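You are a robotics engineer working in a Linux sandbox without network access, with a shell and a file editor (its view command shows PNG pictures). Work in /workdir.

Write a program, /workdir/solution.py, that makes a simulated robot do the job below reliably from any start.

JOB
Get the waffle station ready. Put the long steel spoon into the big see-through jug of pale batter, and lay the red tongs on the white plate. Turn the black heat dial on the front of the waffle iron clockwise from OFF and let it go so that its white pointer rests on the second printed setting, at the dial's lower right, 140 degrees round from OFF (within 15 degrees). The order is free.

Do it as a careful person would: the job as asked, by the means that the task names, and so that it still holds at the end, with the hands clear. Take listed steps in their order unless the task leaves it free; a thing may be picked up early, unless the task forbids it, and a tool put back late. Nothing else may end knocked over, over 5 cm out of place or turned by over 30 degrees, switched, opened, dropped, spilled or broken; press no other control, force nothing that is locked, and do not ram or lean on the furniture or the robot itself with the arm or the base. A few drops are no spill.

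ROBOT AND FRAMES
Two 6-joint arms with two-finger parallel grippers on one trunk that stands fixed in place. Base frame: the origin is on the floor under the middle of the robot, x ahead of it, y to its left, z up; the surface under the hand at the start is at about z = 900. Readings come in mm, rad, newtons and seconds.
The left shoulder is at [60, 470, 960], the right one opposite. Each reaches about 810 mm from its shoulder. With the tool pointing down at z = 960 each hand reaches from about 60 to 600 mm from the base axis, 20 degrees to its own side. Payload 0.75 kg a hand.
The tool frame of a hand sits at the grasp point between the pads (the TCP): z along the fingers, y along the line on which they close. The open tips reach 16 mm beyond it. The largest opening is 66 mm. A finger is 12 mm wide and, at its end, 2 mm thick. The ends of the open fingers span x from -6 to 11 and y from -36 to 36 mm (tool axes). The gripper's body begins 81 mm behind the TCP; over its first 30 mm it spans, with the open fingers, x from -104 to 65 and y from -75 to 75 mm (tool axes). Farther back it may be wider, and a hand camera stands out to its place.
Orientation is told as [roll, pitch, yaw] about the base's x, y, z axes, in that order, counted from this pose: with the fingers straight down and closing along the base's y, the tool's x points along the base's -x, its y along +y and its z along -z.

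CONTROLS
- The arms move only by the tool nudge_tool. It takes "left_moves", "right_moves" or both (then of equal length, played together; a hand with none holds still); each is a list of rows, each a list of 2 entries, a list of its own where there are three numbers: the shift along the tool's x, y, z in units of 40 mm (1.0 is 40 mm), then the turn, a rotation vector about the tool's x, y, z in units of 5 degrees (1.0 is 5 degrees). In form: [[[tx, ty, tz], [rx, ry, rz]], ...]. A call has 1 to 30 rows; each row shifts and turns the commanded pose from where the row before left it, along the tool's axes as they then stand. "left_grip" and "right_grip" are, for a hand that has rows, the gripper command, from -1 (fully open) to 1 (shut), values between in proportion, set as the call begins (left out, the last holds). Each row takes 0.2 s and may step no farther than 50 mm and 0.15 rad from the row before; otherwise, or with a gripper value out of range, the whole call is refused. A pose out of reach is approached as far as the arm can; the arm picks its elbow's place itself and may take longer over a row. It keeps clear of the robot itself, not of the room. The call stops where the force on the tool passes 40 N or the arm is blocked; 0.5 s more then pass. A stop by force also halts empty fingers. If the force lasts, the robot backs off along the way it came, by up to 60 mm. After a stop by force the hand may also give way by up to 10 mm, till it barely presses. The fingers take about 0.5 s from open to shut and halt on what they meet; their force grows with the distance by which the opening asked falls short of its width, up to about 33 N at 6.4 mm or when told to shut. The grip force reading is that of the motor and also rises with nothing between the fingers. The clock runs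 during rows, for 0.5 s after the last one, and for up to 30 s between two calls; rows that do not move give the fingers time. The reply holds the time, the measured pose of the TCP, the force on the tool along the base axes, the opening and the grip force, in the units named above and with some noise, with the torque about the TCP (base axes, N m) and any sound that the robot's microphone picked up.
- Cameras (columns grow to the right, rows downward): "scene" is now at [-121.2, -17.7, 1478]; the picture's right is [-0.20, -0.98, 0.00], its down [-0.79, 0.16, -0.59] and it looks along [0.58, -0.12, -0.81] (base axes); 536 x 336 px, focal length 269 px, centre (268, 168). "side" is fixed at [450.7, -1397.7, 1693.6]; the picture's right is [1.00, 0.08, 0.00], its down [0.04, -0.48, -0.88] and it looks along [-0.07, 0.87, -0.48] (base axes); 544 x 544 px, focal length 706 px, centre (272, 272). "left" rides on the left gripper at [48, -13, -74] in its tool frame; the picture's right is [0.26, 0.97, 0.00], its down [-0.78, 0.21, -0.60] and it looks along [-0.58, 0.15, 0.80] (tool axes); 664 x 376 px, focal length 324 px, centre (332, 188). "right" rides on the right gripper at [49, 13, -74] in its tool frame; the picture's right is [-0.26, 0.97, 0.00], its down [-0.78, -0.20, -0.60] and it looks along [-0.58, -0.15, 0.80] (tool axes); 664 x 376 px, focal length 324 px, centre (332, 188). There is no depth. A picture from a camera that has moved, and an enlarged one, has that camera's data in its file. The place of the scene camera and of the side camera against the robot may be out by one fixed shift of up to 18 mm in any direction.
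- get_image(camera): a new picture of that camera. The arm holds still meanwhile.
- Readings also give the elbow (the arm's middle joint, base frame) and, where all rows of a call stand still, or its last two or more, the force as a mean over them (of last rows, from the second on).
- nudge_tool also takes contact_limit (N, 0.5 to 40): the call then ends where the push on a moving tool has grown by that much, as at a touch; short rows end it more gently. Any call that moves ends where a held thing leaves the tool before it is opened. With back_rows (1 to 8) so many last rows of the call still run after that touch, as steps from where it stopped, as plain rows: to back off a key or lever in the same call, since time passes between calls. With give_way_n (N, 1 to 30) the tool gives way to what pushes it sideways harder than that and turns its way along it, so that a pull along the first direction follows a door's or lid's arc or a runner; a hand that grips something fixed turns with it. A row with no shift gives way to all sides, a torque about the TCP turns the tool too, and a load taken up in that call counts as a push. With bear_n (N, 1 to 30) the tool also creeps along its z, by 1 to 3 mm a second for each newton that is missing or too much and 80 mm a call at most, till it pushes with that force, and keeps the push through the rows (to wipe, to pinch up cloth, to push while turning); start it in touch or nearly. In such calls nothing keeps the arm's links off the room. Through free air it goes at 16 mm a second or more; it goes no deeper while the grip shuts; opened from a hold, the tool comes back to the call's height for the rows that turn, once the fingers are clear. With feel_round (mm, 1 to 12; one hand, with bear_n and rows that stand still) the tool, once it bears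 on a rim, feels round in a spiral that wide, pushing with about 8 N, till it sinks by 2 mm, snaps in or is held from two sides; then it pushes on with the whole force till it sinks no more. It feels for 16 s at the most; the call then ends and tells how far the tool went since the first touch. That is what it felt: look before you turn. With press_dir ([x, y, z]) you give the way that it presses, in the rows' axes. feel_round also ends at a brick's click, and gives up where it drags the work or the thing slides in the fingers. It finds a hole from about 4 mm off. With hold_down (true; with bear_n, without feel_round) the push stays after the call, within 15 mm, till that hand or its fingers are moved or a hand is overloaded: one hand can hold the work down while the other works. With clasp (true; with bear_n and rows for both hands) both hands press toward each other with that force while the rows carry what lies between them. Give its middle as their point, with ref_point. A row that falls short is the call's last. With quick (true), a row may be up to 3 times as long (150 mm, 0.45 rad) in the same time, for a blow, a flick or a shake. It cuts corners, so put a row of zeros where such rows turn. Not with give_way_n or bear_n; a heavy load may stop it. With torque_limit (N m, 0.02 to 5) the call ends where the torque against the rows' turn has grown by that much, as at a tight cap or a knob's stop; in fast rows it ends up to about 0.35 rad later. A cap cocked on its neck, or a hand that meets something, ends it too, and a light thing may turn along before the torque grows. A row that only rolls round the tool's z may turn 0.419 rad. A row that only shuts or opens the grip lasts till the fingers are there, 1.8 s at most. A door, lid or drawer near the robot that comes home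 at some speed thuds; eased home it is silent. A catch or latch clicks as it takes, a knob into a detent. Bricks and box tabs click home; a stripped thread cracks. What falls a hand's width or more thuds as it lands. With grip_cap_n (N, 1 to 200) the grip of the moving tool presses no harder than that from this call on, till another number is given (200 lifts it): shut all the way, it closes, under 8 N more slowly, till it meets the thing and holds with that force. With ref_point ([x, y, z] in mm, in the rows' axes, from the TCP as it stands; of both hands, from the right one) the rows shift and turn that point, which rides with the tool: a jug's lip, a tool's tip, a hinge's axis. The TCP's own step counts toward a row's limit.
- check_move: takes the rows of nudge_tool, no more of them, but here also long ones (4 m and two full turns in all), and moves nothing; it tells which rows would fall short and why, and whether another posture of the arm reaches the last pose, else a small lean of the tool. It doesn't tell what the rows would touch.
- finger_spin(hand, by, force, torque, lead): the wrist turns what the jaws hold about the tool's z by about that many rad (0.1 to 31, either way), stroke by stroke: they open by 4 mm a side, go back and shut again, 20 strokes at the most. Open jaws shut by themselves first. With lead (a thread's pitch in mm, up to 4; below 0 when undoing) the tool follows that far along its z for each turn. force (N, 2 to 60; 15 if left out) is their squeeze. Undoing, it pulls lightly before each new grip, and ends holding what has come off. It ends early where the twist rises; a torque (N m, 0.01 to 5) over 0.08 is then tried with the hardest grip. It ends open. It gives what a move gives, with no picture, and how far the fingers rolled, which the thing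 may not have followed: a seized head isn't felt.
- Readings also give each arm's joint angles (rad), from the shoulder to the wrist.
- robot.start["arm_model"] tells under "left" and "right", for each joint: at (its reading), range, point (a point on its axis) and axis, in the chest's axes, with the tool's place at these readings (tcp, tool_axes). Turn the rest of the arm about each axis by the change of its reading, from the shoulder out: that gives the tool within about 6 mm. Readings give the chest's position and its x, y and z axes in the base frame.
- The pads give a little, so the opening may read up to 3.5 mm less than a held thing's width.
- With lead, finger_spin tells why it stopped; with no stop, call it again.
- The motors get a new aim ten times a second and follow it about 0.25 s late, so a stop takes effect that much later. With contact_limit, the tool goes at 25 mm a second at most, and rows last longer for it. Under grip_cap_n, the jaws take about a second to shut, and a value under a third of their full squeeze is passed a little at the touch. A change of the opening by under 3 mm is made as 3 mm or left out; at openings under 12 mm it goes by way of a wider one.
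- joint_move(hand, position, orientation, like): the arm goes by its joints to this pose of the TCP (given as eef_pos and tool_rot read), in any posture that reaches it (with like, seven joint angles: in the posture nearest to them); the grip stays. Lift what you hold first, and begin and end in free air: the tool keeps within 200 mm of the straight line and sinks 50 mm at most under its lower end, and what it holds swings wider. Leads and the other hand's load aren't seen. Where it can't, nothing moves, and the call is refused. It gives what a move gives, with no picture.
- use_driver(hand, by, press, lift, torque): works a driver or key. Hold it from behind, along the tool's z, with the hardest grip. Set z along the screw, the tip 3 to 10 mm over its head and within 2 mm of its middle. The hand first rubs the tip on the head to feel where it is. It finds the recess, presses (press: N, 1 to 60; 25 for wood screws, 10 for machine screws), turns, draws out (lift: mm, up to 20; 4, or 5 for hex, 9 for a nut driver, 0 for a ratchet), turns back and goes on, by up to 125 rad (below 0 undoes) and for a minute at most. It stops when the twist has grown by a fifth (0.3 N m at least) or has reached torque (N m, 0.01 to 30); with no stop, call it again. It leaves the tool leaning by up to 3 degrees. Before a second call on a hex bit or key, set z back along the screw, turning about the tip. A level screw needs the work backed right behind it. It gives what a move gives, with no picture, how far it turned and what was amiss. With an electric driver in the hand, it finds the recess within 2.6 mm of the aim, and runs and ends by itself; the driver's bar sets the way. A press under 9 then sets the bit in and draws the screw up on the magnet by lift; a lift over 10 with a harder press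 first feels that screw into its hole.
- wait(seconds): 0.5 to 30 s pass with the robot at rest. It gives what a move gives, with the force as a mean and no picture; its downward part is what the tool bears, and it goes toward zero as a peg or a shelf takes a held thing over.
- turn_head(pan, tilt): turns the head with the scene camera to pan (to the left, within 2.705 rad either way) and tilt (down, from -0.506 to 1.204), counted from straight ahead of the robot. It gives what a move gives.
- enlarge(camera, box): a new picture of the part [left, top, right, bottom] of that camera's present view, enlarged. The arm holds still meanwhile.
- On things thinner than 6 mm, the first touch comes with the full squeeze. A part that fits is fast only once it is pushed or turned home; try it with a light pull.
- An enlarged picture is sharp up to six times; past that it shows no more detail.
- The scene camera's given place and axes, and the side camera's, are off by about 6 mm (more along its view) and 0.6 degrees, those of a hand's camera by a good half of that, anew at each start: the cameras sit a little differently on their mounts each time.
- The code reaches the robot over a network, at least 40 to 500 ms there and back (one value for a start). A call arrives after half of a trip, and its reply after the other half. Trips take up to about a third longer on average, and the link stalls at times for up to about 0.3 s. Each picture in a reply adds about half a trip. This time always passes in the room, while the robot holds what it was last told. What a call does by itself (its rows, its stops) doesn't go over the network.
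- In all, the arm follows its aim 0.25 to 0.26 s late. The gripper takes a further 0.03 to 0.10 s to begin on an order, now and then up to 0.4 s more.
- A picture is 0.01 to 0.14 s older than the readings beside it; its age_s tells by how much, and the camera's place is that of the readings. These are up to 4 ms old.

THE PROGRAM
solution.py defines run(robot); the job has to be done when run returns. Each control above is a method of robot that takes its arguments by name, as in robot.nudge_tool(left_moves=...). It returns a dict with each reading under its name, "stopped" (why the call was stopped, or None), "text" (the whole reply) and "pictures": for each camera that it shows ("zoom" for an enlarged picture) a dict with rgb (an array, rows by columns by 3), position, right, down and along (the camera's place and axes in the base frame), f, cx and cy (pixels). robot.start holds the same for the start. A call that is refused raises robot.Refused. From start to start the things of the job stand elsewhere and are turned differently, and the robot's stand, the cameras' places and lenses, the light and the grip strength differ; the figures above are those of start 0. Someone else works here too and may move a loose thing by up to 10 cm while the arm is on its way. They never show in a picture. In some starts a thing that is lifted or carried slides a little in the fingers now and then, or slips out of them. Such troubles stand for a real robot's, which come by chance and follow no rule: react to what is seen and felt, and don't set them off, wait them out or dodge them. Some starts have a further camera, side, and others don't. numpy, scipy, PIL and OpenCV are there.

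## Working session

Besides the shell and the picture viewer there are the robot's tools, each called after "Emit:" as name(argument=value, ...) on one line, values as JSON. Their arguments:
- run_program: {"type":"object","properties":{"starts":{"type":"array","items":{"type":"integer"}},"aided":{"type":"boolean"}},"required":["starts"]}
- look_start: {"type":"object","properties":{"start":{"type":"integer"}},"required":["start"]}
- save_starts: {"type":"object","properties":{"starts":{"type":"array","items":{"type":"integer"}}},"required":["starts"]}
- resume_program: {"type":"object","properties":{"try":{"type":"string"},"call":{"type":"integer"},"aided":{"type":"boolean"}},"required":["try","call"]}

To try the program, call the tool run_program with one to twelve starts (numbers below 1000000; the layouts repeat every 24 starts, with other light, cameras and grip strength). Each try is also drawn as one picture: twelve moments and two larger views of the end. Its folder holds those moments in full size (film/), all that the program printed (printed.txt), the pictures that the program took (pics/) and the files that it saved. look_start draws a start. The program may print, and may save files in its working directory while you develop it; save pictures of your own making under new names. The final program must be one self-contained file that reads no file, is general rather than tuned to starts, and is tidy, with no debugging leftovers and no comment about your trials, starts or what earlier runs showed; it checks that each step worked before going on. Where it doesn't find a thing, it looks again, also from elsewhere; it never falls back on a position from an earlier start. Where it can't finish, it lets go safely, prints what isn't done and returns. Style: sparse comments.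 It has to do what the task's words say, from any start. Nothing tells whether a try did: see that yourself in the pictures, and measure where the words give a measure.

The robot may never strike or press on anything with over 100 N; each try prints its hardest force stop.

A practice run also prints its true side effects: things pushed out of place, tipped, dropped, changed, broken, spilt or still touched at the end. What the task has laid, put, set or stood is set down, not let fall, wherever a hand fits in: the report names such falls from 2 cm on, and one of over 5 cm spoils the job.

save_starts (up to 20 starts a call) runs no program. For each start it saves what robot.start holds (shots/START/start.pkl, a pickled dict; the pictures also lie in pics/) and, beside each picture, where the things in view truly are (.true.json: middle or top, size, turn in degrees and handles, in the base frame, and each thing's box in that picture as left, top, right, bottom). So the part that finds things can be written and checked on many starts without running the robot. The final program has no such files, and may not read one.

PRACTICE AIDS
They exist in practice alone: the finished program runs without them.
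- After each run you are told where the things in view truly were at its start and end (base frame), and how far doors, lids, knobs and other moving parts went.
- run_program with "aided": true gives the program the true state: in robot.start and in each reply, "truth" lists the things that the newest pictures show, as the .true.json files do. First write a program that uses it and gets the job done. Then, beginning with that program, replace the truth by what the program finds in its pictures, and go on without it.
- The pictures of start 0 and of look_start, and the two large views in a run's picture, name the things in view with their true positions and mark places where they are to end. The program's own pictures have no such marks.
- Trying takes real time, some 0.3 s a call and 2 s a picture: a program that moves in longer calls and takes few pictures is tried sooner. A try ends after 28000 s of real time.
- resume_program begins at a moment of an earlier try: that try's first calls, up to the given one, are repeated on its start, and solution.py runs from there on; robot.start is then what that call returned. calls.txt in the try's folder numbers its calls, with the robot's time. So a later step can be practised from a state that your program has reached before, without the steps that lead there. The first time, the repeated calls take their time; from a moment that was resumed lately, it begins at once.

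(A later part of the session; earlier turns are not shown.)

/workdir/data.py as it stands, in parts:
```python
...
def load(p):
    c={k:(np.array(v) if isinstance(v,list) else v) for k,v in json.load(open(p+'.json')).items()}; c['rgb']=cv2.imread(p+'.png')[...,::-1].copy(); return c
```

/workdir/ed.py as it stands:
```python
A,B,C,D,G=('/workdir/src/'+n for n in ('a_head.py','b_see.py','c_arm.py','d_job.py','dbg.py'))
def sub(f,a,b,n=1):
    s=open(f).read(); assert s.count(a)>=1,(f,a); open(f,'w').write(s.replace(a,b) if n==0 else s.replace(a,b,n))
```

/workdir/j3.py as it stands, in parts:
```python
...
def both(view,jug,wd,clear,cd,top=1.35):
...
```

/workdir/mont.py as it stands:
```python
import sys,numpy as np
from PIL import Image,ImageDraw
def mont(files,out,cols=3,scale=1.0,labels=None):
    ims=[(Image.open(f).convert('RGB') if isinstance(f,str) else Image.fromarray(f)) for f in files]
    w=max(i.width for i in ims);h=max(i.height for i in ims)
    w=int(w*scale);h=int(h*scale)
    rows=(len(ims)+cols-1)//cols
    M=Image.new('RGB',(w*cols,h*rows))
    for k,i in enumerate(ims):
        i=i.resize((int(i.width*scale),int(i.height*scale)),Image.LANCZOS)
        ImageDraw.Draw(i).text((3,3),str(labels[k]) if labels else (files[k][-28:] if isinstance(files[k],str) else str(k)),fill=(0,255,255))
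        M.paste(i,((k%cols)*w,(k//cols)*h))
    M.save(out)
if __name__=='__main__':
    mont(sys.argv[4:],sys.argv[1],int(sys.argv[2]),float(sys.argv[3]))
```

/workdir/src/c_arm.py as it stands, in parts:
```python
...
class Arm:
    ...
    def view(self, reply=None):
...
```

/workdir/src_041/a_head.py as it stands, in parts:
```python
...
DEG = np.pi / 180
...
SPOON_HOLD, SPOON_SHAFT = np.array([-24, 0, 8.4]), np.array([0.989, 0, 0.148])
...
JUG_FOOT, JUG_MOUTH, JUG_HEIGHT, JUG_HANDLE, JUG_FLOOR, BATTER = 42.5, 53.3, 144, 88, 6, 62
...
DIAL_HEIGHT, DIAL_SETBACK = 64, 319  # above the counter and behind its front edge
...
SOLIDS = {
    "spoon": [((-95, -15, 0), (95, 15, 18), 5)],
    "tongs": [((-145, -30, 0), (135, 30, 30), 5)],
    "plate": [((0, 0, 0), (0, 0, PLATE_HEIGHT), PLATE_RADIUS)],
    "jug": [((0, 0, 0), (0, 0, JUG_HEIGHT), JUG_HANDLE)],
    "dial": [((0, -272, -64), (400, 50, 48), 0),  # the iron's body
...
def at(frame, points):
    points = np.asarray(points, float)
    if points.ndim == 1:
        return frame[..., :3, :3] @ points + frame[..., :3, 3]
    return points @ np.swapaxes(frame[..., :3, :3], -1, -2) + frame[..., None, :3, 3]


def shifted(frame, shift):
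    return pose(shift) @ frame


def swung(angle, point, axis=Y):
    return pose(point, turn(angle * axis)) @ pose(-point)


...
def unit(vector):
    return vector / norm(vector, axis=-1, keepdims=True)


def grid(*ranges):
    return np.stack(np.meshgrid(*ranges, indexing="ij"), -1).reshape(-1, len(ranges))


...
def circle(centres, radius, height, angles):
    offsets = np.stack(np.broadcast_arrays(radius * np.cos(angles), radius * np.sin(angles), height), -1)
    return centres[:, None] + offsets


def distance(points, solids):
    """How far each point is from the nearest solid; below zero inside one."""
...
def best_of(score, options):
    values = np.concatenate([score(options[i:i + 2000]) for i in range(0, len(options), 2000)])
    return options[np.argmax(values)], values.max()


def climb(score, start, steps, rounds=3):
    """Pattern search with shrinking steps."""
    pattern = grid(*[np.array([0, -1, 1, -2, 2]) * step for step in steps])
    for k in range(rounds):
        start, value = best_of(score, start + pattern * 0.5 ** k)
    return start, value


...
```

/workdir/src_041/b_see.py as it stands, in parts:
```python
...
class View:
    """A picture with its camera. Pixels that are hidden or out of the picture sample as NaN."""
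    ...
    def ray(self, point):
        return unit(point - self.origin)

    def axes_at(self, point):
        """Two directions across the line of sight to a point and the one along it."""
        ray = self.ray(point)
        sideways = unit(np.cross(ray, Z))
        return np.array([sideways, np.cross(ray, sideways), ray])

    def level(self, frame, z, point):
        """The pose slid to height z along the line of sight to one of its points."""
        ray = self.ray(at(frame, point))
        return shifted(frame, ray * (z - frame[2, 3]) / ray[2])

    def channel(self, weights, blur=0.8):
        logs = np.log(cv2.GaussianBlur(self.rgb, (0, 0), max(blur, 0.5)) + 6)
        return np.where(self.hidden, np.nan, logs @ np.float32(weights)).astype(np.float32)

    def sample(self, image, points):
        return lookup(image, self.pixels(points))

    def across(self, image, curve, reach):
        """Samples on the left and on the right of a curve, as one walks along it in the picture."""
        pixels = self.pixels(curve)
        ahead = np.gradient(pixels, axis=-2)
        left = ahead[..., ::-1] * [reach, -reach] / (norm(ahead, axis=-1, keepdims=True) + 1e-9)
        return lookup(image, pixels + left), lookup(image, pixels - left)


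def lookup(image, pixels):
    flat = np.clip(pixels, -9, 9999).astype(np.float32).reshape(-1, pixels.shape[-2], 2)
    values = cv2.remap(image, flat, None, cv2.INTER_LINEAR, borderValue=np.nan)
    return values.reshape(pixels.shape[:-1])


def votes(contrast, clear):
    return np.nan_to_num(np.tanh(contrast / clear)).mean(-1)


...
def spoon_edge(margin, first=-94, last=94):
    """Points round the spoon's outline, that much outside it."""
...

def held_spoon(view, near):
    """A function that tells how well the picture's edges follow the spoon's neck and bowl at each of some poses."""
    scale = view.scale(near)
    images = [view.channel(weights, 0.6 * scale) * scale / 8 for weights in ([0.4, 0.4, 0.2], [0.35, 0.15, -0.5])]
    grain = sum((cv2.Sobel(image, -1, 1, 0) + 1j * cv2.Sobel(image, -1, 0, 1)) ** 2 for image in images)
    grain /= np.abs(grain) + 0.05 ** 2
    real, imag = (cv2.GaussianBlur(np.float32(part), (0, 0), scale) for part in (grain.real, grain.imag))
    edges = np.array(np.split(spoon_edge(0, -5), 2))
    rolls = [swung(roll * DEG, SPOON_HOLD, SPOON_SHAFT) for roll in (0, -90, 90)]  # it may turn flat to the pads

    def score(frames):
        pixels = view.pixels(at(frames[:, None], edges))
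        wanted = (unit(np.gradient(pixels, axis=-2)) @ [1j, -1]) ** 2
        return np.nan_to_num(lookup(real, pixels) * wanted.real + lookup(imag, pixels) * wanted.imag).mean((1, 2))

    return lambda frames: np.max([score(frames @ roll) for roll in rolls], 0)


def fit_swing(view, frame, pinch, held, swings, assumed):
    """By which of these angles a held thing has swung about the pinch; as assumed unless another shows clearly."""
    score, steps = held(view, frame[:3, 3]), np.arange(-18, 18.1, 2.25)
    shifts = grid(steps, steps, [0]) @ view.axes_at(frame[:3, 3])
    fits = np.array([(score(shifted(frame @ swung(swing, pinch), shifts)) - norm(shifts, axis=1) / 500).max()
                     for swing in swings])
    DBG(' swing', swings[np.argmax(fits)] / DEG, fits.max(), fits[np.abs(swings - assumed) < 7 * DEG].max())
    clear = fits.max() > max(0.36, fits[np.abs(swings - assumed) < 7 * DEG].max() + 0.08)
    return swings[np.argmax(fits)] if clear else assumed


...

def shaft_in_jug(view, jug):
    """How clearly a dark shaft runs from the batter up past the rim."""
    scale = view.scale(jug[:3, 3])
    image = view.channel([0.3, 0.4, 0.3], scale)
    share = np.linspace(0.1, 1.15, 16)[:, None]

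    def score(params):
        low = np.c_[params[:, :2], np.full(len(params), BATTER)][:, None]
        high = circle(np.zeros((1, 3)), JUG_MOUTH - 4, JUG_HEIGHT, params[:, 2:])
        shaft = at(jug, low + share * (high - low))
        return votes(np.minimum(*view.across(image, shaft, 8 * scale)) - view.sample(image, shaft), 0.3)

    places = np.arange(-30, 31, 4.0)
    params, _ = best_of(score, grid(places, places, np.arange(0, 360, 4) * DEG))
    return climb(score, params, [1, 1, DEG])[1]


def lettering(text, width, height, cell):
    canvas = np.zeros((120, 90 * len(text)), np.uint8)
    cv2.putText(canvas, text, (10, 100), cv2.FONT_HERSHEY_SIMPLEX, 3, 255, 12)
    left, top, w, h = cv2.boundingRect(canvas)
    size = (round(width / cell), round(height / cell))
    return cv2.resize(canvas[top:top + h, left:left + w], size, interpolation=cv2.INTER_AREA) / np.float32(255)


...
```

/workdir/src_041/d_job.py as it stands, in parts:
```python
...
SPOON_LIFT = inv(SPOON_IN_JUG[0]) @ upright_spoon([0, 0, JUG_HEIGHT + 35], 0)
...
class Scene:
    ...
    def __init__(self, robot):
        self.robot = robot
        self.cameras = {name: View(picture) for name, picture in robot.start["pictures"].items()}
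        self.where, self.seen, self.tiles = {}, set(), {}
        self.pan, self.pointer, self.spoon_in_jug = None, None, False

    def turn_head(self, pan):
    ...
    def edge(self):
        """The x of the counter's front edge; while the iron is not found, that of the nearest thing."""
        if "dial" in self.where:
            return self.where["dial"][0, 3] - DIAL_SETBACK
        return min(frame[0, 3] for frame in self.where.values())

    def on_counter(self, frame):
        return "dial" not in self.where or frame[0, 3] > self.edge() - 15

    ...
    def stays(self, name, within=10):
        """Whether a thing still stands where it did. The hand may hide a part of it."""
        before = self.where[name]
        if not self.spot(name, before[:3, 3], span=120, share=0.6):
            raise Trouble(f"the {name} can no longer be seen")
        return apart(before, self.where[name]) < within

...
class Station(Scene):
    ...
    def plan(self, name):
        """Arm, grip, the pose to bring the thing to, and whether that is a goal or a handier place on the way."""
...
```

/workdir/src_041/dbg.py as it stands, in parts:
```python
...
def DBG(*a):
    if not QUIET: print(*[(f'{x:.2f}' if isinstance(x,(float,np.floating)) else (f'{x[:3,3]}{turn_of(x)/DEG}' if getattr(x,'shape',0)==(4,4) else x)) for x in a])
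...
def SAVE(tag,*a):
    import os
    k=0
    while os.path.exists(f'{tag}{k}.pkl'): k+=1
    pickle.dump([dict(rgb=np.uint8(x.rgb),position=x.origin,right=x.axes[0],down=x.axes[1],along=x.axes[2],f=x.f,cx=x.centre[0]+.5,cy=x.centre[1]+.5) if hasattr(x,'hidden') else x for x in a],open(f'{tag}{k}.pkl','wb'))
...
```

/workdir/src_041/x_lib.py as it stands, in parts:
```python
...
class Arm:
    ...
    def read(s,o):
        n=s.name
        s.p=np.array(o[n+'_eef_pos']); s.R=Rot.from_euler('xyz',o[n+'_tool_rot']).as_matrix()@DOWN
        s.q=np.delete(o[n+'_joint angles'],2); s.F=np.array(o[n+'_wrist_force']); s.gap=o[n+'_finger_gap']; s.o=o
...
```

```bash
cd /workdir && cat > j5.py <<'E'
from j3 import *
def one(e):
    lab,(f,fr,q,s)=e; v=View(load(f))
    return [lab,s,both(v,fr,-1,0.05,0.3),both(v,fr,-1,0.05,0.3,1.15),both(v,fr,-0.5,0.05,0.3,1.15),both(v,fr,-0.5,0.05,0.3,1.3),both(v,fr,-0.5,0.05,0.15,1.3)],f
if __name__=='__main__':
    R=pickle.load(open('jugs.pkl','rb')); E=[]
    for d,o in R.items():
        if int(d[5:8])<30 or not o: continue
        E+=[(0,o[1])]+[(1,o[-1])]*(d[5:] not in('032_start64','034_start1202'))
    E+=[(1,e) for e in R['runs/041_start7207'][-8:-1]]
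    res=Pool().map(one,E,1); A=np.array([r[0] for r in res]); F=np.array([r[1] for r in res])
    np.set_printoptions(precision=2,suppress=True,linewidth=150)
    for k in range(1,A.shape[1]): print(k,'empty',np.sort(A[A[:,0]==0,k])[-6:],'full',np.sort(A[A[:,0]==1,k])[:14])
E
time python3 j5.py; grep -n "on_counter" src/d_job.py
```

```text
1 empty [0.25 0.25 0.26 0.27 0.27 0.28] full [0.26 0.27 0.27 0.27 0.28 0.29 0.29 0.31 0.46 0.49 0.59 0.62 0.65 0.65]
2 empty [0.4  0.42 0.43 0.43 0.46 0.48] full [0.55 0.57 0.58 0.59 0.59 0.6  0.61 0.61 0.63 0.69 0.72 0.73 0.76 0.78]
3 empty [0.46 0.49 0.49 0.5  0.53 0.53] full [0.54 0.57 0.57 0.6  0.6  0.6  0.61 0.62 0.65 0.71 0.75 0.78 0.81 0.81]
4 empty [0.29 0.3  0.3  0.31 0.31 0.32] full [0.39 0.4  0.42 0.42 0.42 0.43 0.43 0.43 0.43 0.44 0.45 0.46 0.47 0.47]
5 empty [0.25 0.26 0.27 0.27 0.27 0.28] full [0.4  0.41 0.41 0.43 0.43 0.45 0.45 0.45 0.46 0.48 0.49 0.5  0.5  0.51]
6 empty [0.34 0.35 0.36 0.37 0.37 0.37] full [0.47 0.5  0.51 0.51 0.53 0.53 0.53 0.53 0.55 0.56 0.57 0.57 0.57 0.58]
87:    def on_counter(self, frame):
104:        if quality < share * kind.least or not self.on_counter(view.level(frame, place[2], kind.middle)):
125:            if quality > 0.5 * kind.least and self.on_counter(frame := view.level(frame, kind.height, kind.middle)):
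real	1m33.188s
user	3m0.647s
sys	0m3.313s
```

```bash
cd /workdir && ls runs/041_start7201/pics/*.png | tail -18 | tr '\n' ' '; d=runs/041_start7201/pics; python3 mont.py /tmp/m7201.png 3 0.9 $(ls $d/08[4-9]_*.png $d/09[0-9]_*.png $d/1[01][0-9]_*.png $d/12[0-9]_*.png $d/132_zoom.png 2>/dev/null); sed -n 80,110p runs/041_start7201/calls.txt
```

```text
runs/041_start7201/pics/068_left.png runs/041_start7201/pics/082_zoom.png runs/041_start7201/pics/083_zoom.png runs/041_start7201/pics/084_zoom.png runs/041_start7201/pics/085_zoom.png runs/041_start7201/pics/086_zoom.png runs/041_start7201/pics/089_left.png runs/041_start7201/pics/090_zoom.png runs/041_start7201/pics/094_left.png runs/041_start7201/pics/097_left.png runs/041_start7201/pics/113_zoom.png runs/041_start7201/pics/116_zoom.png runs/041_start7201/pics/117_zoom.png runs/041_start7201/pics/123_zoom.png runs/041_start7201/pics/130_zoom.png runs/041_start7201/pics/131_zoom.png runs/041_start7201/pics/132_zoom.png runs/041_start7201/pics/133_zoom.png 80 136.5 s nudge_tool
81 137.6 s nudge_tool
82 139.1 s nudge_tool
83 140.7 s nudge_tool
84 142.2 s nudge_tool
85 143.7 s nudge_tool
86 145.3 s nudge_tool
87 148.0 s nudge_tool
88 150.9 s nudge_tool
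89 157.8 s nudge_tool
90 159.3 s nudge_tool
91 160.5 s nudge_tool
92 160.7 s enlarge
93 163.7 s nudge_tool
94 164.8 s nudge_tool
95 165.0 s enlarge
96 165.6 s enlarge
97 170.8 s nudge_tool
98 172.3 s nudge_tool
99 173.9 s nudge_tool
100 175.4 s nudge_tool
101 175.6 s enlarge
102 177.2 s nudge_tool
103 178.6 s nudge_tool
104 182.3 s nudge_tool
105 186.2 s nudge_tool
106 187.5 s nudge_tool
107 187.7 s enlarge
108 188.2 s enlarge
109 188.6 s enlarge
110 189.0 s enlarge
```

View /tmp/m7201.png

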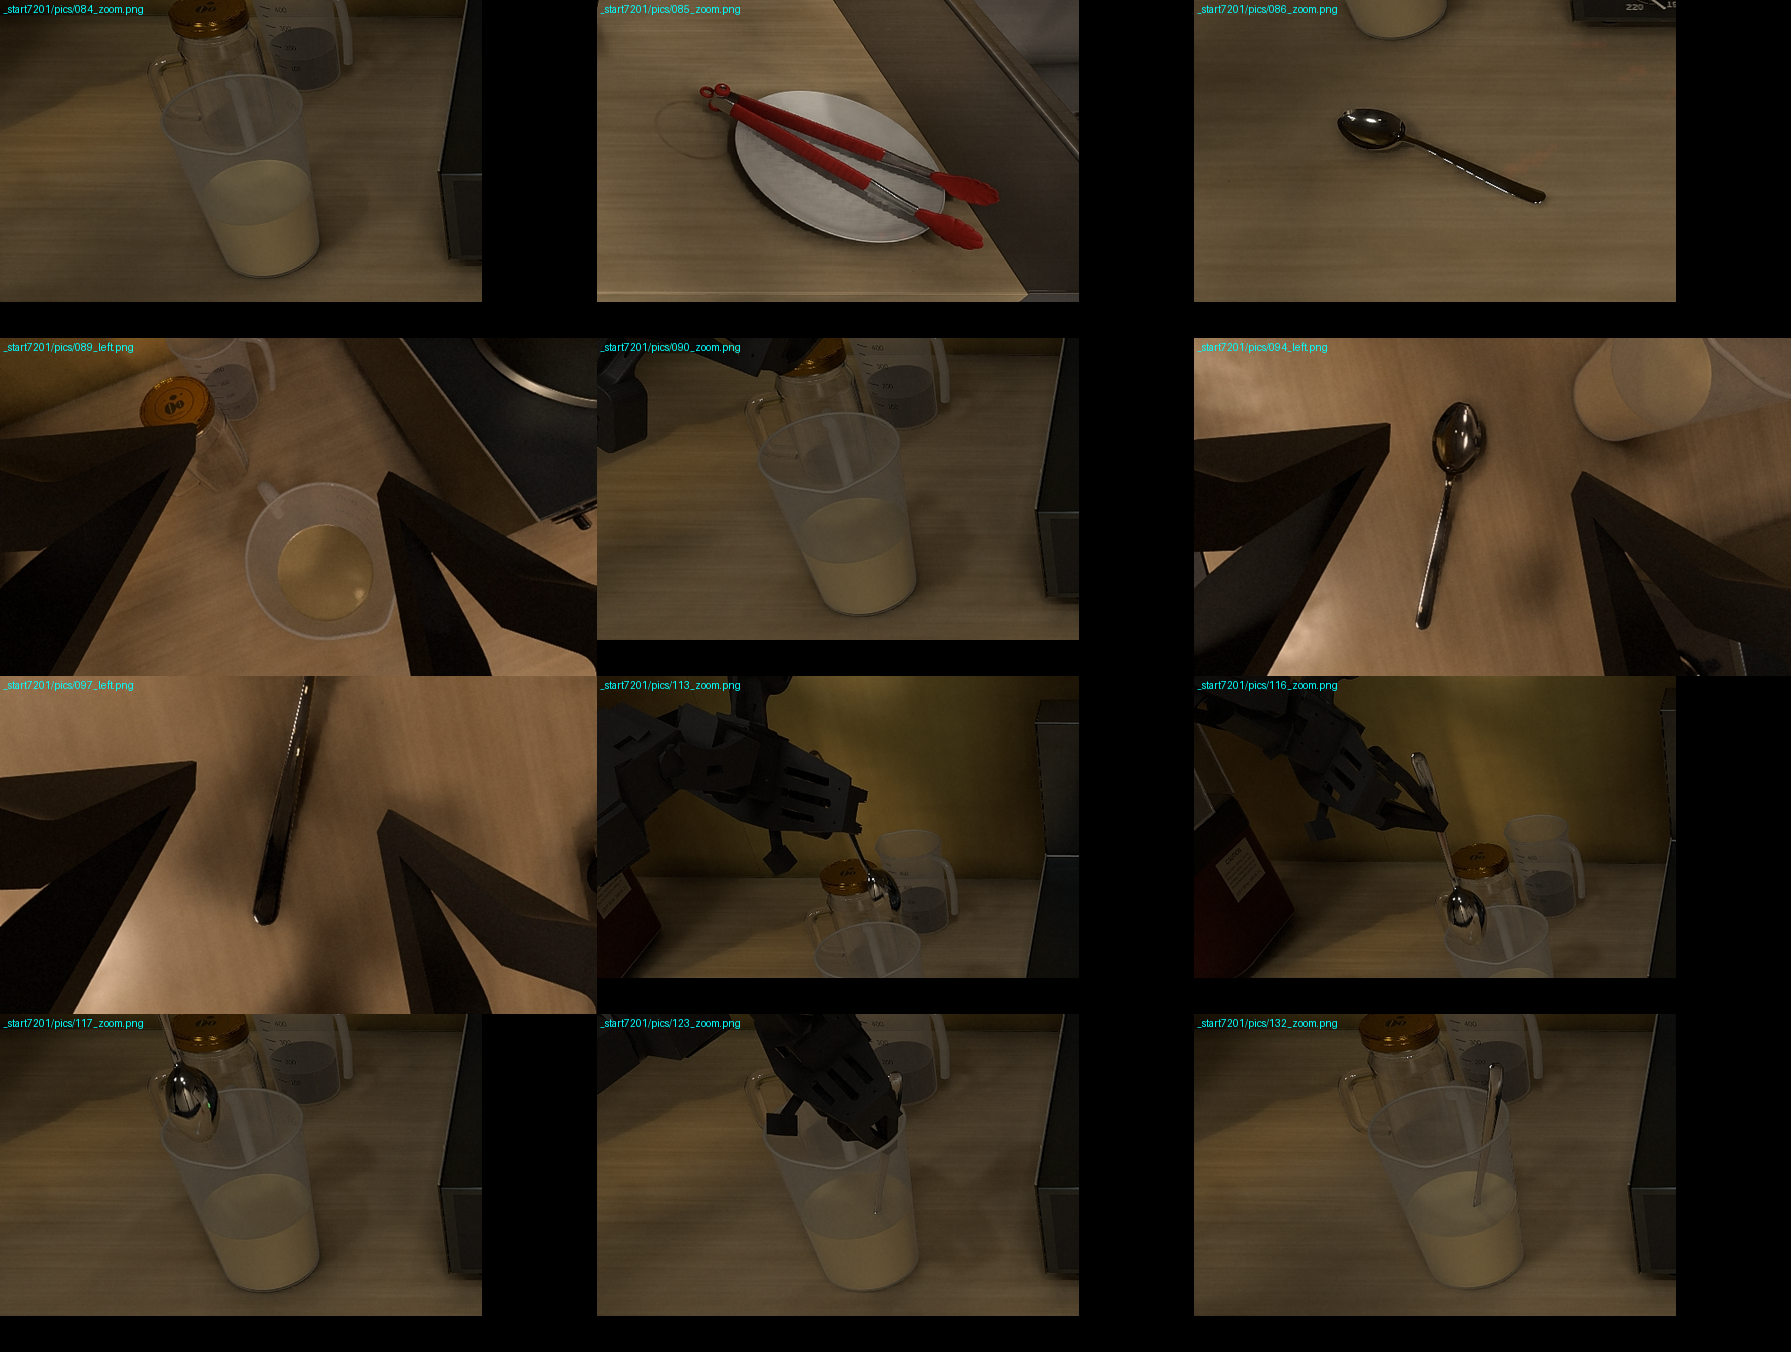

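```bash
cd /workdir && python3 - <<'E'
from ed import *
import re
s=open(B).read()
i=s.index('def held_spoon('); j=s.index('def fit_swing(')
s=s[:i]+'''def edge_finder(view, near):
    """A function that tells, point by point, how well the picture's edges follow some curves."""
    scale = view.scale(near)
    images = [view.channel(weights, 0.6 * scale) * scale / 8 for weights in ([0.4, 0.4, 0.2], [0.35, 0.15, -0.5])]
    grain = sum((cv2.Sobel(image, -1, 1, 0) + 1j * cv2.Sobel(image, -1, 0, 1)) ** 2 for image in images)
    grain /= np.abs(grain) + 0.05 ** 2
    real, imag = (cv2.GaussianBlur(np.float32(part), (0, 0), scale) for part in (grain.real, grain.imag))

    def follow(curves):
        pixels = view.pixels(curves)
        wanted = (unit(np.gradient(pixels, axis=-2)) @ [1j, -1]) ** 2
        return np.nan_to_num(lookup(real, pixels) * wanted.real + lookup(imag, pixels) * wanted.imag)

    return follow


def held_spoon(view, near):
    """A function that tells how well the spoon's neck and bowl fit at each of some poses."""
    follow, edges = edge_finder(view, near), np.array(np.split(spoon_edge(0, -5), 2))
    rolls = [swung(roll * DEG, SPOON_HOLD, SPOON_SHAFT) for roll in (0, -90, 90)]  # it may turn flat to the pads
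    return lambda frames: np.max([follow(at(frames[:, None] @ roll, edges)).mean((1, 2)) for roll in rolls], 0)


'''+s[j:]
i=s.index('def shaft_in_jug('); j=s.index('def lettering(')
s=s[:i]+'''def shaft_in_jug(view, jug):
    """How clearly a shaft, dark or bright as steel may be, runs from the batter up past the rim."""
    scale, follow = view.scale(jug[:3, 3]), edge_finder(view, jug[:3, 3])
    image = view.channel([0.1, 0.2, 0.7], scale)
    share = np.linspace(0.1, 1.3, 18)[:, None]

    def score(params):
        low = np.c_[params[:, :2], np.full(len(params), BATTER)][:, None]
        high = circle(np.zeros((1, 3)), JUG_MOUTH - 4, JUG_HEIGHT, params[:, 2:])
        shaft = at(jug, low + share * (high - low))
        aside = unit(np.cross(high - low, view.ray(shaft))) * np.interp(share, [0, 1.1], [2.5, 5.4])
        left, right = view.across(image, shaft, 8 * scale) - view.sample(image, shaft)
        ridge = np.maximum(np.minimum(left, right), -np.maximum(left, right))
        return np.minimum(follow(shaft + aside), follow(shaft - aside)).mean(-1) + 0.5 * votes(ridge, 0.3)

    places = np.arange(-30, 31, 4.0)
    params, _ = best_of(score, grid(places, places, np.arange(0, 360, 4) * DEG))
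    return climb(score, params, [1, 1, DEG])[1]


'''+s[j:]
open(B,'w').write(s)
E
sed -n 80,165p src/d_job.py; grep -n "def move_spoon" -A42 src/d_job.py; grep -n "def fit_swing" -A14 src/b_see.py; cat src/dbg.py build.sh
```

```text
    def edge(self):
        """The x of the counter's front edge; while the iron is not found, that of the nearest thing."""
        if "dial" in self.where:
            return self.where["dial"][0, 3] - DIAL_SETBACK
        return min(frame[0, 3] for frame in self.where.values())

    def on_counter(self, frame):
        return "dial" not in self.where or frame[0, 3] > self.edge() - 15

    def free_places(self):
        x, y, yaw = grid(self.edge() + np.array([85, 130, 180]), range(-400, 501, 50), np.arange(0, 360, 45) * DEG).T
        return pose(np.c_[x, y, np.full(len(x), COUNTER)], about(Z, yaw))

    def on_plate(self, place, radius=PLATE_RADIUS):
        return "plate" in self.where and norm(place[:2] - self.where["plate"][:2, 3]) < radius

    def spot(self, name, place, camera="scene", span=50, share=1.0):
        """Look closely for a thing at a place; at least that share of it should be in view."""
        kind = KINDS[name]
        place = np.r_[place[:2], kind.height + TONGS_RAISED * (name in HANDLING and self.on_plate(place))]
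        view = self.zoom(place + kind.middle, kind.radius, camera)
        frame, quality = kind.find(view, place, span) if view else (None, 0)
        DBG(' spot' if share == 1 else ' stays', name, place, quality, frame)
        if quality < share * kind.least or not self.on_counter(view.level(frame, place[2], kind.middle)):
            return False
        self.seen.add(name)
        if name == "dial":
            self.pointer = read_dial(view, frame)
            self.where[name] = pose(view.level(frame, place[2], 0 * Z)[:3, 3])
        else:
            self.where[name] = view.level(frame, place[2], kind.middle)
        if name == "jug":
            DBG(' shaft', shaft_in_jug(view, self.where[name]))
            self.spoon_in_jug = shaft_in_jug(view, self.where[name]) > 0.45
        return True

    def search(self, name, camera="scene"):
        """Look over the counter part by part, then closely at the likeliest places."""
        kind, likely = KINDS[name], []
        for x, y in TILES:
            if (camera, x, y) not in self.tiles:
                self.tiles[camera, x, y] = self.zoom(np.array([x, y, COUNTER + 30]), 290, camera)
            view = self.tiles[camera, x, y]
            frame, quality = kind.find(view, np.array([x, y, kind.height]), 190) if view else (None, 0)
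            if quality > 0.5 * kind.least and self.on_counter(frame := view.level(frame, kind.height, kind.middle)):
                likely.append((quality, frame[:3, 3]))
                if quality > kind.least + 0.15:
                    break
        likely.sort(key=lambda entry: -entry[0])
        return any(self.spot(name, place, camera) for _, place in likely[:2])

    def locate(self, name):
        self.turn_head(0.0)
        if name in self.where and self.spot(name, self.where[name][:3, 3]):
            return
        for pan in (0.0, 0.45, -0.45):
            self.turn_head(pan)
            if self.search(name):
                return
        if "side" in self.cameras:
            self.search(name, "side")

    def survey(self):
        self.seen, self.tiles, self.pointer, self.spoon_in_jug = set(), {}, None, False
        for name in KINDS:
            if name != "spoon" or not self.spoon_in_jug:
                self.locate(name)
        self.turn_head(0.0)

    def need(self, *names):
        for name in names:
            if name not in self.seen:
                raise Trouble(f"the {name} cannot be seen")

    def stays(self, name, within=10):
        """Whether a thing still stands where it did. The hand may hide a part of it."""
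        before = self.where[name]
        if not self.spot(name, before[:3, 3], span=120, share=0.6):
            raise Trouble(f"the {name} can no longer be seen")
        return apart(before, self.where[name]) < within

    def dial_set(self):
        return self.pointer is not None and abs(self.pointer - DIAL_GOAL) < 9 * DEG

    def before_dial(self, points):
371:    def move_spoon(self):
372-        self.need("spoon", "jug")
373-        arm, grip, goal, final = self.plan("spoon")
374-        offset = self.offset_at_jug(arm, goal @ SPOON_LIFT @ grip) if final else None
375-        self.pick_up(arm, "spoon", grip)
376-        if not final:
377-            return self.lay_aside(arm, goal)
378-        if offset is not None:
379-            arm.offset = offset
380-        swing = 0
381-        for _ in range(4):
382-            grip = swung(-swing, at(arm.grip, PINCH)) @ arm.grip
383-            goal = self.best_goal(arm, grip)
384-            over = goal @ SPOON_LIFT @ grip
385-            self.go(arm, over)
386-            arm.reach(shifted(over, arm.offset), 4)
387-            assumed, swing = swing, self.swing(arm, swing)
388-            if swing != assumed or not self.stays("jug"):
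389-                continue
390-            try:
391-                self.hover(arm, goal @ grip)
392-                if abs(arm.touch(shifted(goal @ grip, arm.offset), -Z, 16)) < 26 and self.stays("jug", 30):
393-                    arm.open_to(24)
394-                    self.where["spoon"] = goal
395-                    arm.back_off(16 * Z)
396-                    return arm.back_off(42 * (Z - arm.tool[:3, 2]))
397-            finally:
398-                if arm.load:
399-                    arm.reach(shifted(over, arm.offset), 20, 12)
400-        raise Trouble("the spoon does not go into the jug")
401-
402-    def dial_lookout(self, arm, tool, back):
403-        """A pose about that far behind a grip from which the hand's camera takes in the words round the dial."""
404-        changes = grid([-25, 0, 25, 50], [-25, 0, 25], [0], [-14, 0, 14], [-14, 0, 14], [0])
405-        tools = tool @ pose(changes[:, :3] - back * Z, turn((changes[:, 3:] + 14 * Y) * DEG))
406-        words = np.array([[0, -right, up] for _, right, up, _, _ in PANEL_WORDS[:6]])
407-        spots = at(self.where["dial"], np.vstack(words[:, None] + grid([0], [-25, 0, 25], [-20, 0, 20])))
408-        room = (distance(at(tools, FINGER_POINTS), self.solids()).min(-1) - 40) / 30
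409-        safe = np.minimum(np.minimum(arm.ease(tools, self.solids()), room), 0.5)
410-        DBG(' lookout', arm.name, *[(changes[k], arm.sees(tools, spots).mean(-1)[k].round(2).item(), safe[k].round(2).item()) for k in (np.argmin(norm(changes, axis=1)), np.argmax(arm.sees(tools, spots).mean(-1) + safe - norm(changes, axis=1) / 400))])
411-        return tools[np.argmax(arm.sees(tools, spots).mean(-1) + safe - norm(changes, axis=1) / 400)]
412-
413-    def sight_dial(self, arm, tool):
251:def fit_swing(view, frame, pinch, held, swings, assumed):
252-    """By which of these angles a held thing has swung about the pinch; as assumed unless another shows clearly."""
253-    score, steps = held(view, frame[:3, 3]), np.arange(-18, 18.1, 2.25)
254-    shifts = grid(steps, steps, [0]) @ view.axes_at(frame[:3, 3])
255-    fits = np.array([(score(shifted(frame @ swung(swing, pinch), shifts)) - norm(shifts, axis=1) / 500).max()
256-                     for swing in swings])
257-    DBG(' swing', swings[np.argmax(fits)] / DEG, fits.max(), fits[np.abs(swings - assumed) < 7 * DEG].max())
258-    clear = fits.max() > max(0.36, fits[np.abs(swings - assumed) < 7 * DEG].max() + 0.08)
259-    return swings[np.argmax(fits)] if clear else assumed
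260-
261-
262-def find_plate(view, middle, span):
263-    image = view.channel([-0.3, 0, 1.3])
264-    angles = np.linspace(0, 2 * np.pi, 60, endpoint=False)
265-
np.set_printoptions(precision=1, suppress=True, linewidth=220)
QUIET=False
def DBG(*a):
    if not QUIET: print(*[(f'{x:.2f}' if isinstance(x,(float,np.floating)) else (f'{x[:3,3]}{turn_of(x)/DEG}' if getattr(x,'shape',0)==(4,4) else x)) for x in a])
import pickle
def SAVE(tag,*a):
    import os
    k=0
    while os.path.exists(f'{tag}{k}.pkl'): k+=1
    pickle.dump([dict(rgb=np.uint8(x.rgb),position=x.origin,right=x.axes[0],down=x.axes[1],along=x.axes[2],f=x.f,cx=x.centre[0]+.5,cy=x.centre[1]+.5) if hasattr(x,'hidden') else x for x in a],open(f'{tag}{k}.pkl','wb'))
def END(): print(' '*3000+'.')
import atexit
OPT={}
ONLY=['tongs','dial','spoon']
def LOOK(st,arm):
    if arm.load:
        r=st.robot.r.get_image(camera=arm.name); t={t['name']:t for t in r.get('truth',[])}.get(arm.load,{})
        F=shifted(arm.tool,-arm.offset)@inv(arm.grip)
        DBG(' look',arm.load,F[:3,3],t.get('centre'),t.get('size'))
        v=View(r['pictures'][arm.name]); v.origin+=arm.tool[:3,:3]@arm.camera_shift
        SAVE('hand_'+arm.load,v,arm.tool,arm.grip,arm.gap)
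        if arm.load=='spoon' and F[2,3]>1080: SAVE('held',st.zoom(F[:3,3],190),F,st.where['jug'],arm.grip)
class WRAP:
    def __init__(s,r): s.r=r; s.start=r.start; s.Refused=r.Refused; s.n=0
    def __getattr__(s,k):
        def f(**a):
            o=getattr(s.r,k)(**a); s.n+=1
            if k=='nudge_tool':
                h='left' if 'left_moves' in a else 'right'
                t={t['name']:t for t in o.get('truth',[])}
                DBG(f'     #{s.n} t{o["time"]}',h[0],len(a[h+'_moves']),{k[-5:]:round(float(v),2) for k,v in a.items() if not isinstance(v,list)},np.array(o[h+'_eef_pos']),'F',np.array(o[h+'_wrist_force']).round(),'gap',o[h+'_finger_gap'],o[h+'_gripper_force'],str(o['stopped'] or '')[:70],t.get('waffle heat dial',{}).get('now',''),*[l[:150] for l in o['text'].split('\n') if not l.startswith(('left_','right_','chest','head','time','left joints','right joints','stopped'))])
            return o
        return f


cd /workdir; cat src/a_head.py src/dbg.py src/b_see.py src/c_arm.py src/d_job.py > solution.py; python3 -c "import solution"
```

```bash
cd /workdir && python3 - <<'E'
from ed import *
sub(D,'''    def on_counter(self, frame):
        return "dial" not in self.where or frame[0, 3] > self.edge() - 15
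''','''    def plausible(self, name, frame):
        """Whether a thing can stand there: on the counter, and not where the iron is."""
        if name == "dial" or "dial" not in self.where:
            return True
        iron = [(self.where["dial"], *SOLIDS["dial"][0])]
        return frame[0, 3] > self.edge() - 15 and distance(frame[:3, 3] + DIAL_HEIGHT * Z, iron) > 0
''')
sub(D,"not self.on_counter(view.level(frame, place[2], kind.middle))","not self.plausible(name, view.level(frame, place[2], kind.middle))")
sub(D,'''            if quality > 0.5 * kind.least and self.on_counter(frame := view.level(frame, kind.height, kind.middle)):
                likely.append''','''            if quality < 0.5 * kind.least:
                continue
            frame = view.level(frame, kind.height, kind.middle)
            if self.plausible(name, frame):
                likely.append''')
sub(D,'''        if name == "jug":
            DBG(' shaft', shaft_in_jug(view, self.where[name]))
            self.spoon_in_jug = shaft_in_jug(view, self.where[name]) > 0.45''','''        if name == "jug" and self.spoon_carried:
            DBG(' shaft', shaft_in_jug(view, self.where[name]))
            self.spoon_in_jug = shaft_in_jug(view, self.where[name]) > 0.33''')
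sub(D,'''        self.pan, self.pointer, self.spoon_in_jug = None, None, False
''','''        self.pan, self.pointer = None, None
        self.spoon_carried, self.spoon_in_jug = False, False
''')
sub(D,'''        arm, grip, goal, final = self.plan("spoon")
''','''        arm, grip, goal, final = self.plan("spoon")
        self.spoon_carried = False
''')
sub(D,'''            arm.offset = offset
        swing = 0
''','''            arm.offset = offset
        self.spoon_carried, swing = True, 0
''')
sub(B,'''    DBG(' swing', swings''','''    DBG(' shift', shifts[np.argmax(score(shifted(frame @ swung(swings[np.argmax(fits)], pinch), shifts)))] @ view.axes_at(frame[:3, 3]).T); SAVE('swing', view, frame, pinch)
    DBG(' swing', swings''')
sub(G,"t.get('waffle heat dial',{}).get('now',''),","t.get('waffle heat dial',{}).get('now',''),t.get('spoon',{}).get('centre',''),t.get('batter jug',{}).get('centre',''),")
sub(D,'''            if swing != assumed or not self.stays("jug"):''','''            DBG(' over', goal, goal @ SPOON_LIFT, 'off', arm.offset, 'jug', self.where['jug'])
            if swing != assumed or not self.stays("jug"):''')
E
bash build.sh
```

```text
(no output)
```

Emit:
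run_program(starts=[7201,7207], aided=true)

```text
start 7201: the program ran to its end; ended at 187 s after 108 calls; force stops 0; side effects: none; picture: runs/042_start7201/film.png
truly, at the start (base frame, mm): spoon middle [390.0, 195.0, 909.0], turned 66.0 degrees; batter jug middle [592.0, 273.0, 973.0], turned 17.0 degrees; tongs middle [300.0, -151.0, 915.0], turned -123.0 degrees; side plate middle [361.0, -463.0, 910.0], turned -11.0 degrees; waffle heat dial middle [532.0, 31.0, 964.0], turned to 0.0 degrees (shut 0.0, open 210.0); blender speed dial middle [650.0, 721.0, 1066.0], turned to 0.0 degrees (shut 0.0, open 120.0)
truly, at the end (base frame, mm): spoon middle [590.0, 258.0, 990.0], turned 147.0 degrees; batter jug middle [592.0, 272.0, 973.0], turned 17.0 degrees; tongs middle [368.0, -470.0, 932.0], turned -130.0 degrees; side plate middle [361.0, -463.0, 910.0], turned -11.0 degrees; waffle heat dial middle [532.0, 31.0, 964.0], turned to 138.6 degrees (shut 0.0, open 210.0)
truly, parts that move: waffle heat dial turns from 0 (shut) to 210 (open) degrees: 0 at the start, 0 to 139.9 on the way, 138.6 at the end; blender speed dial turns from 0 (shut) to 120 (open) degrees: 0 at the start, 0 to 0 on the way, 0 at the end; top counter unit drawer slides from 0 (shut) to 475 (open) mm: 0 at the start, 0 to 0 on the way, 0 at the end; second counter unit drawer slides from 0 (shut) to 475 (open) mm: 0 at the start, 0 to 0 on the way, 0 at the end; waffle iron lid turns from 0 (shut) to 86 (open) degrees: -0 at the start, -0 to -0 on the way, -0 at the end
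                                                                                                                                                                                                                                                                                                                                                                                                                                                                                                                                                                                                                                                                                                                                                                                                                                                                                                                                                                                                                                                                                                                                                                                                                                                                                                                                                                                                                                                                                                                                                                                                                                                                                                                                                                                                                                                                                                                                                                                                                                                                                                                                                                                                                                                                                                                                                                                                                                                                                                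                                                                                                  .

start 7207: the program ran to its end; ended at 197 s after 105 calls; force stops 0; side effects: none; picture: runs/042_start7207/film.png
truly, at the start (base frame, mm): spoon middle [305.0, 378.0, 909.0], turned 71.0 degrees; batter jug middle [583.0, 437.0, 973.0], turned -43.0 degrees; tongs middle [386.0, 177.0, 915.0], turned -12.0 degrees; side plate middle [384.0, -67.0, 910.0], turned -157.0 degrees; waffle heat dial middle [532.0, 31.0, 964.0], turned to 0.0 degrees (shut 0.0, open 210.0)
truly, at the end (base frame, mm): spoon middle [590.0, 431.0, 991.0], turned 168.0 degrees; batter jug middle [585.0, 435.0, 973.0], turned -45.0 degrees; tongs middle [394.0, -66.0, 932.0], turned -65.0 degrees; side plate middle [384.0, -67.0, 910.0], turned -157.0 degrees; waffle heat dial middle [532.0, 31.0, 964.0], turned to 141.6 degrees (shut 0.0, open 210.0)
truly, parts that move: waffle heat dial turns from 0 (shut) to 210 (open) degrees: 0 at the start, 0 to 141.6 on the way, 141.6 at the end; top counter unit drawer slides from 0 (shut) to 475 (open) mm: 0 at the start, 0 to 0 on the way, 0 at the end; waffle iron lid turns from 0 (shut) to 86 (open) degrees: -0 at the start, -0 to -0 on the way, -0 at the end; second counter unit drawer slides from 0 (shut) to 475 (open) mm: 0 at the start, 0 to 0 on the way, 0 at the end; blender speed dial turns from 0 (shut) to 120 (open) degrees: 0 at the start, 0 to 0 on the way, 0 at the end; frothing disc turns from 0 (shut) to 360 (open) degrees: 0 at the start, 0 to 0 on the way, 0 at the end; blender hood turns from 0 (shut) to 98 (open) degrees: -0 at the start, -0 to -0 on the way, -0 at the end; right counter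 cupboard door turns from 0 (shut) to 108 (open) degrees: 0 at the start, 0 to 0 on the way, 0 at the end
                                                                                                                                                                                                                                                                                                                                                                                                                                                                                                                                                                                                                                                                                                                                                                                                                                                                                                                                                                                                                                                                                                                                                                                                                                                                                                                                                                                                                                                                                                                                                                                                                                                                                                                                                                                                                                                                                                                                                                                                                                                                                                                                                                                                                                                                                                                                                                                      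                                                                                                                                                                                                            .
```

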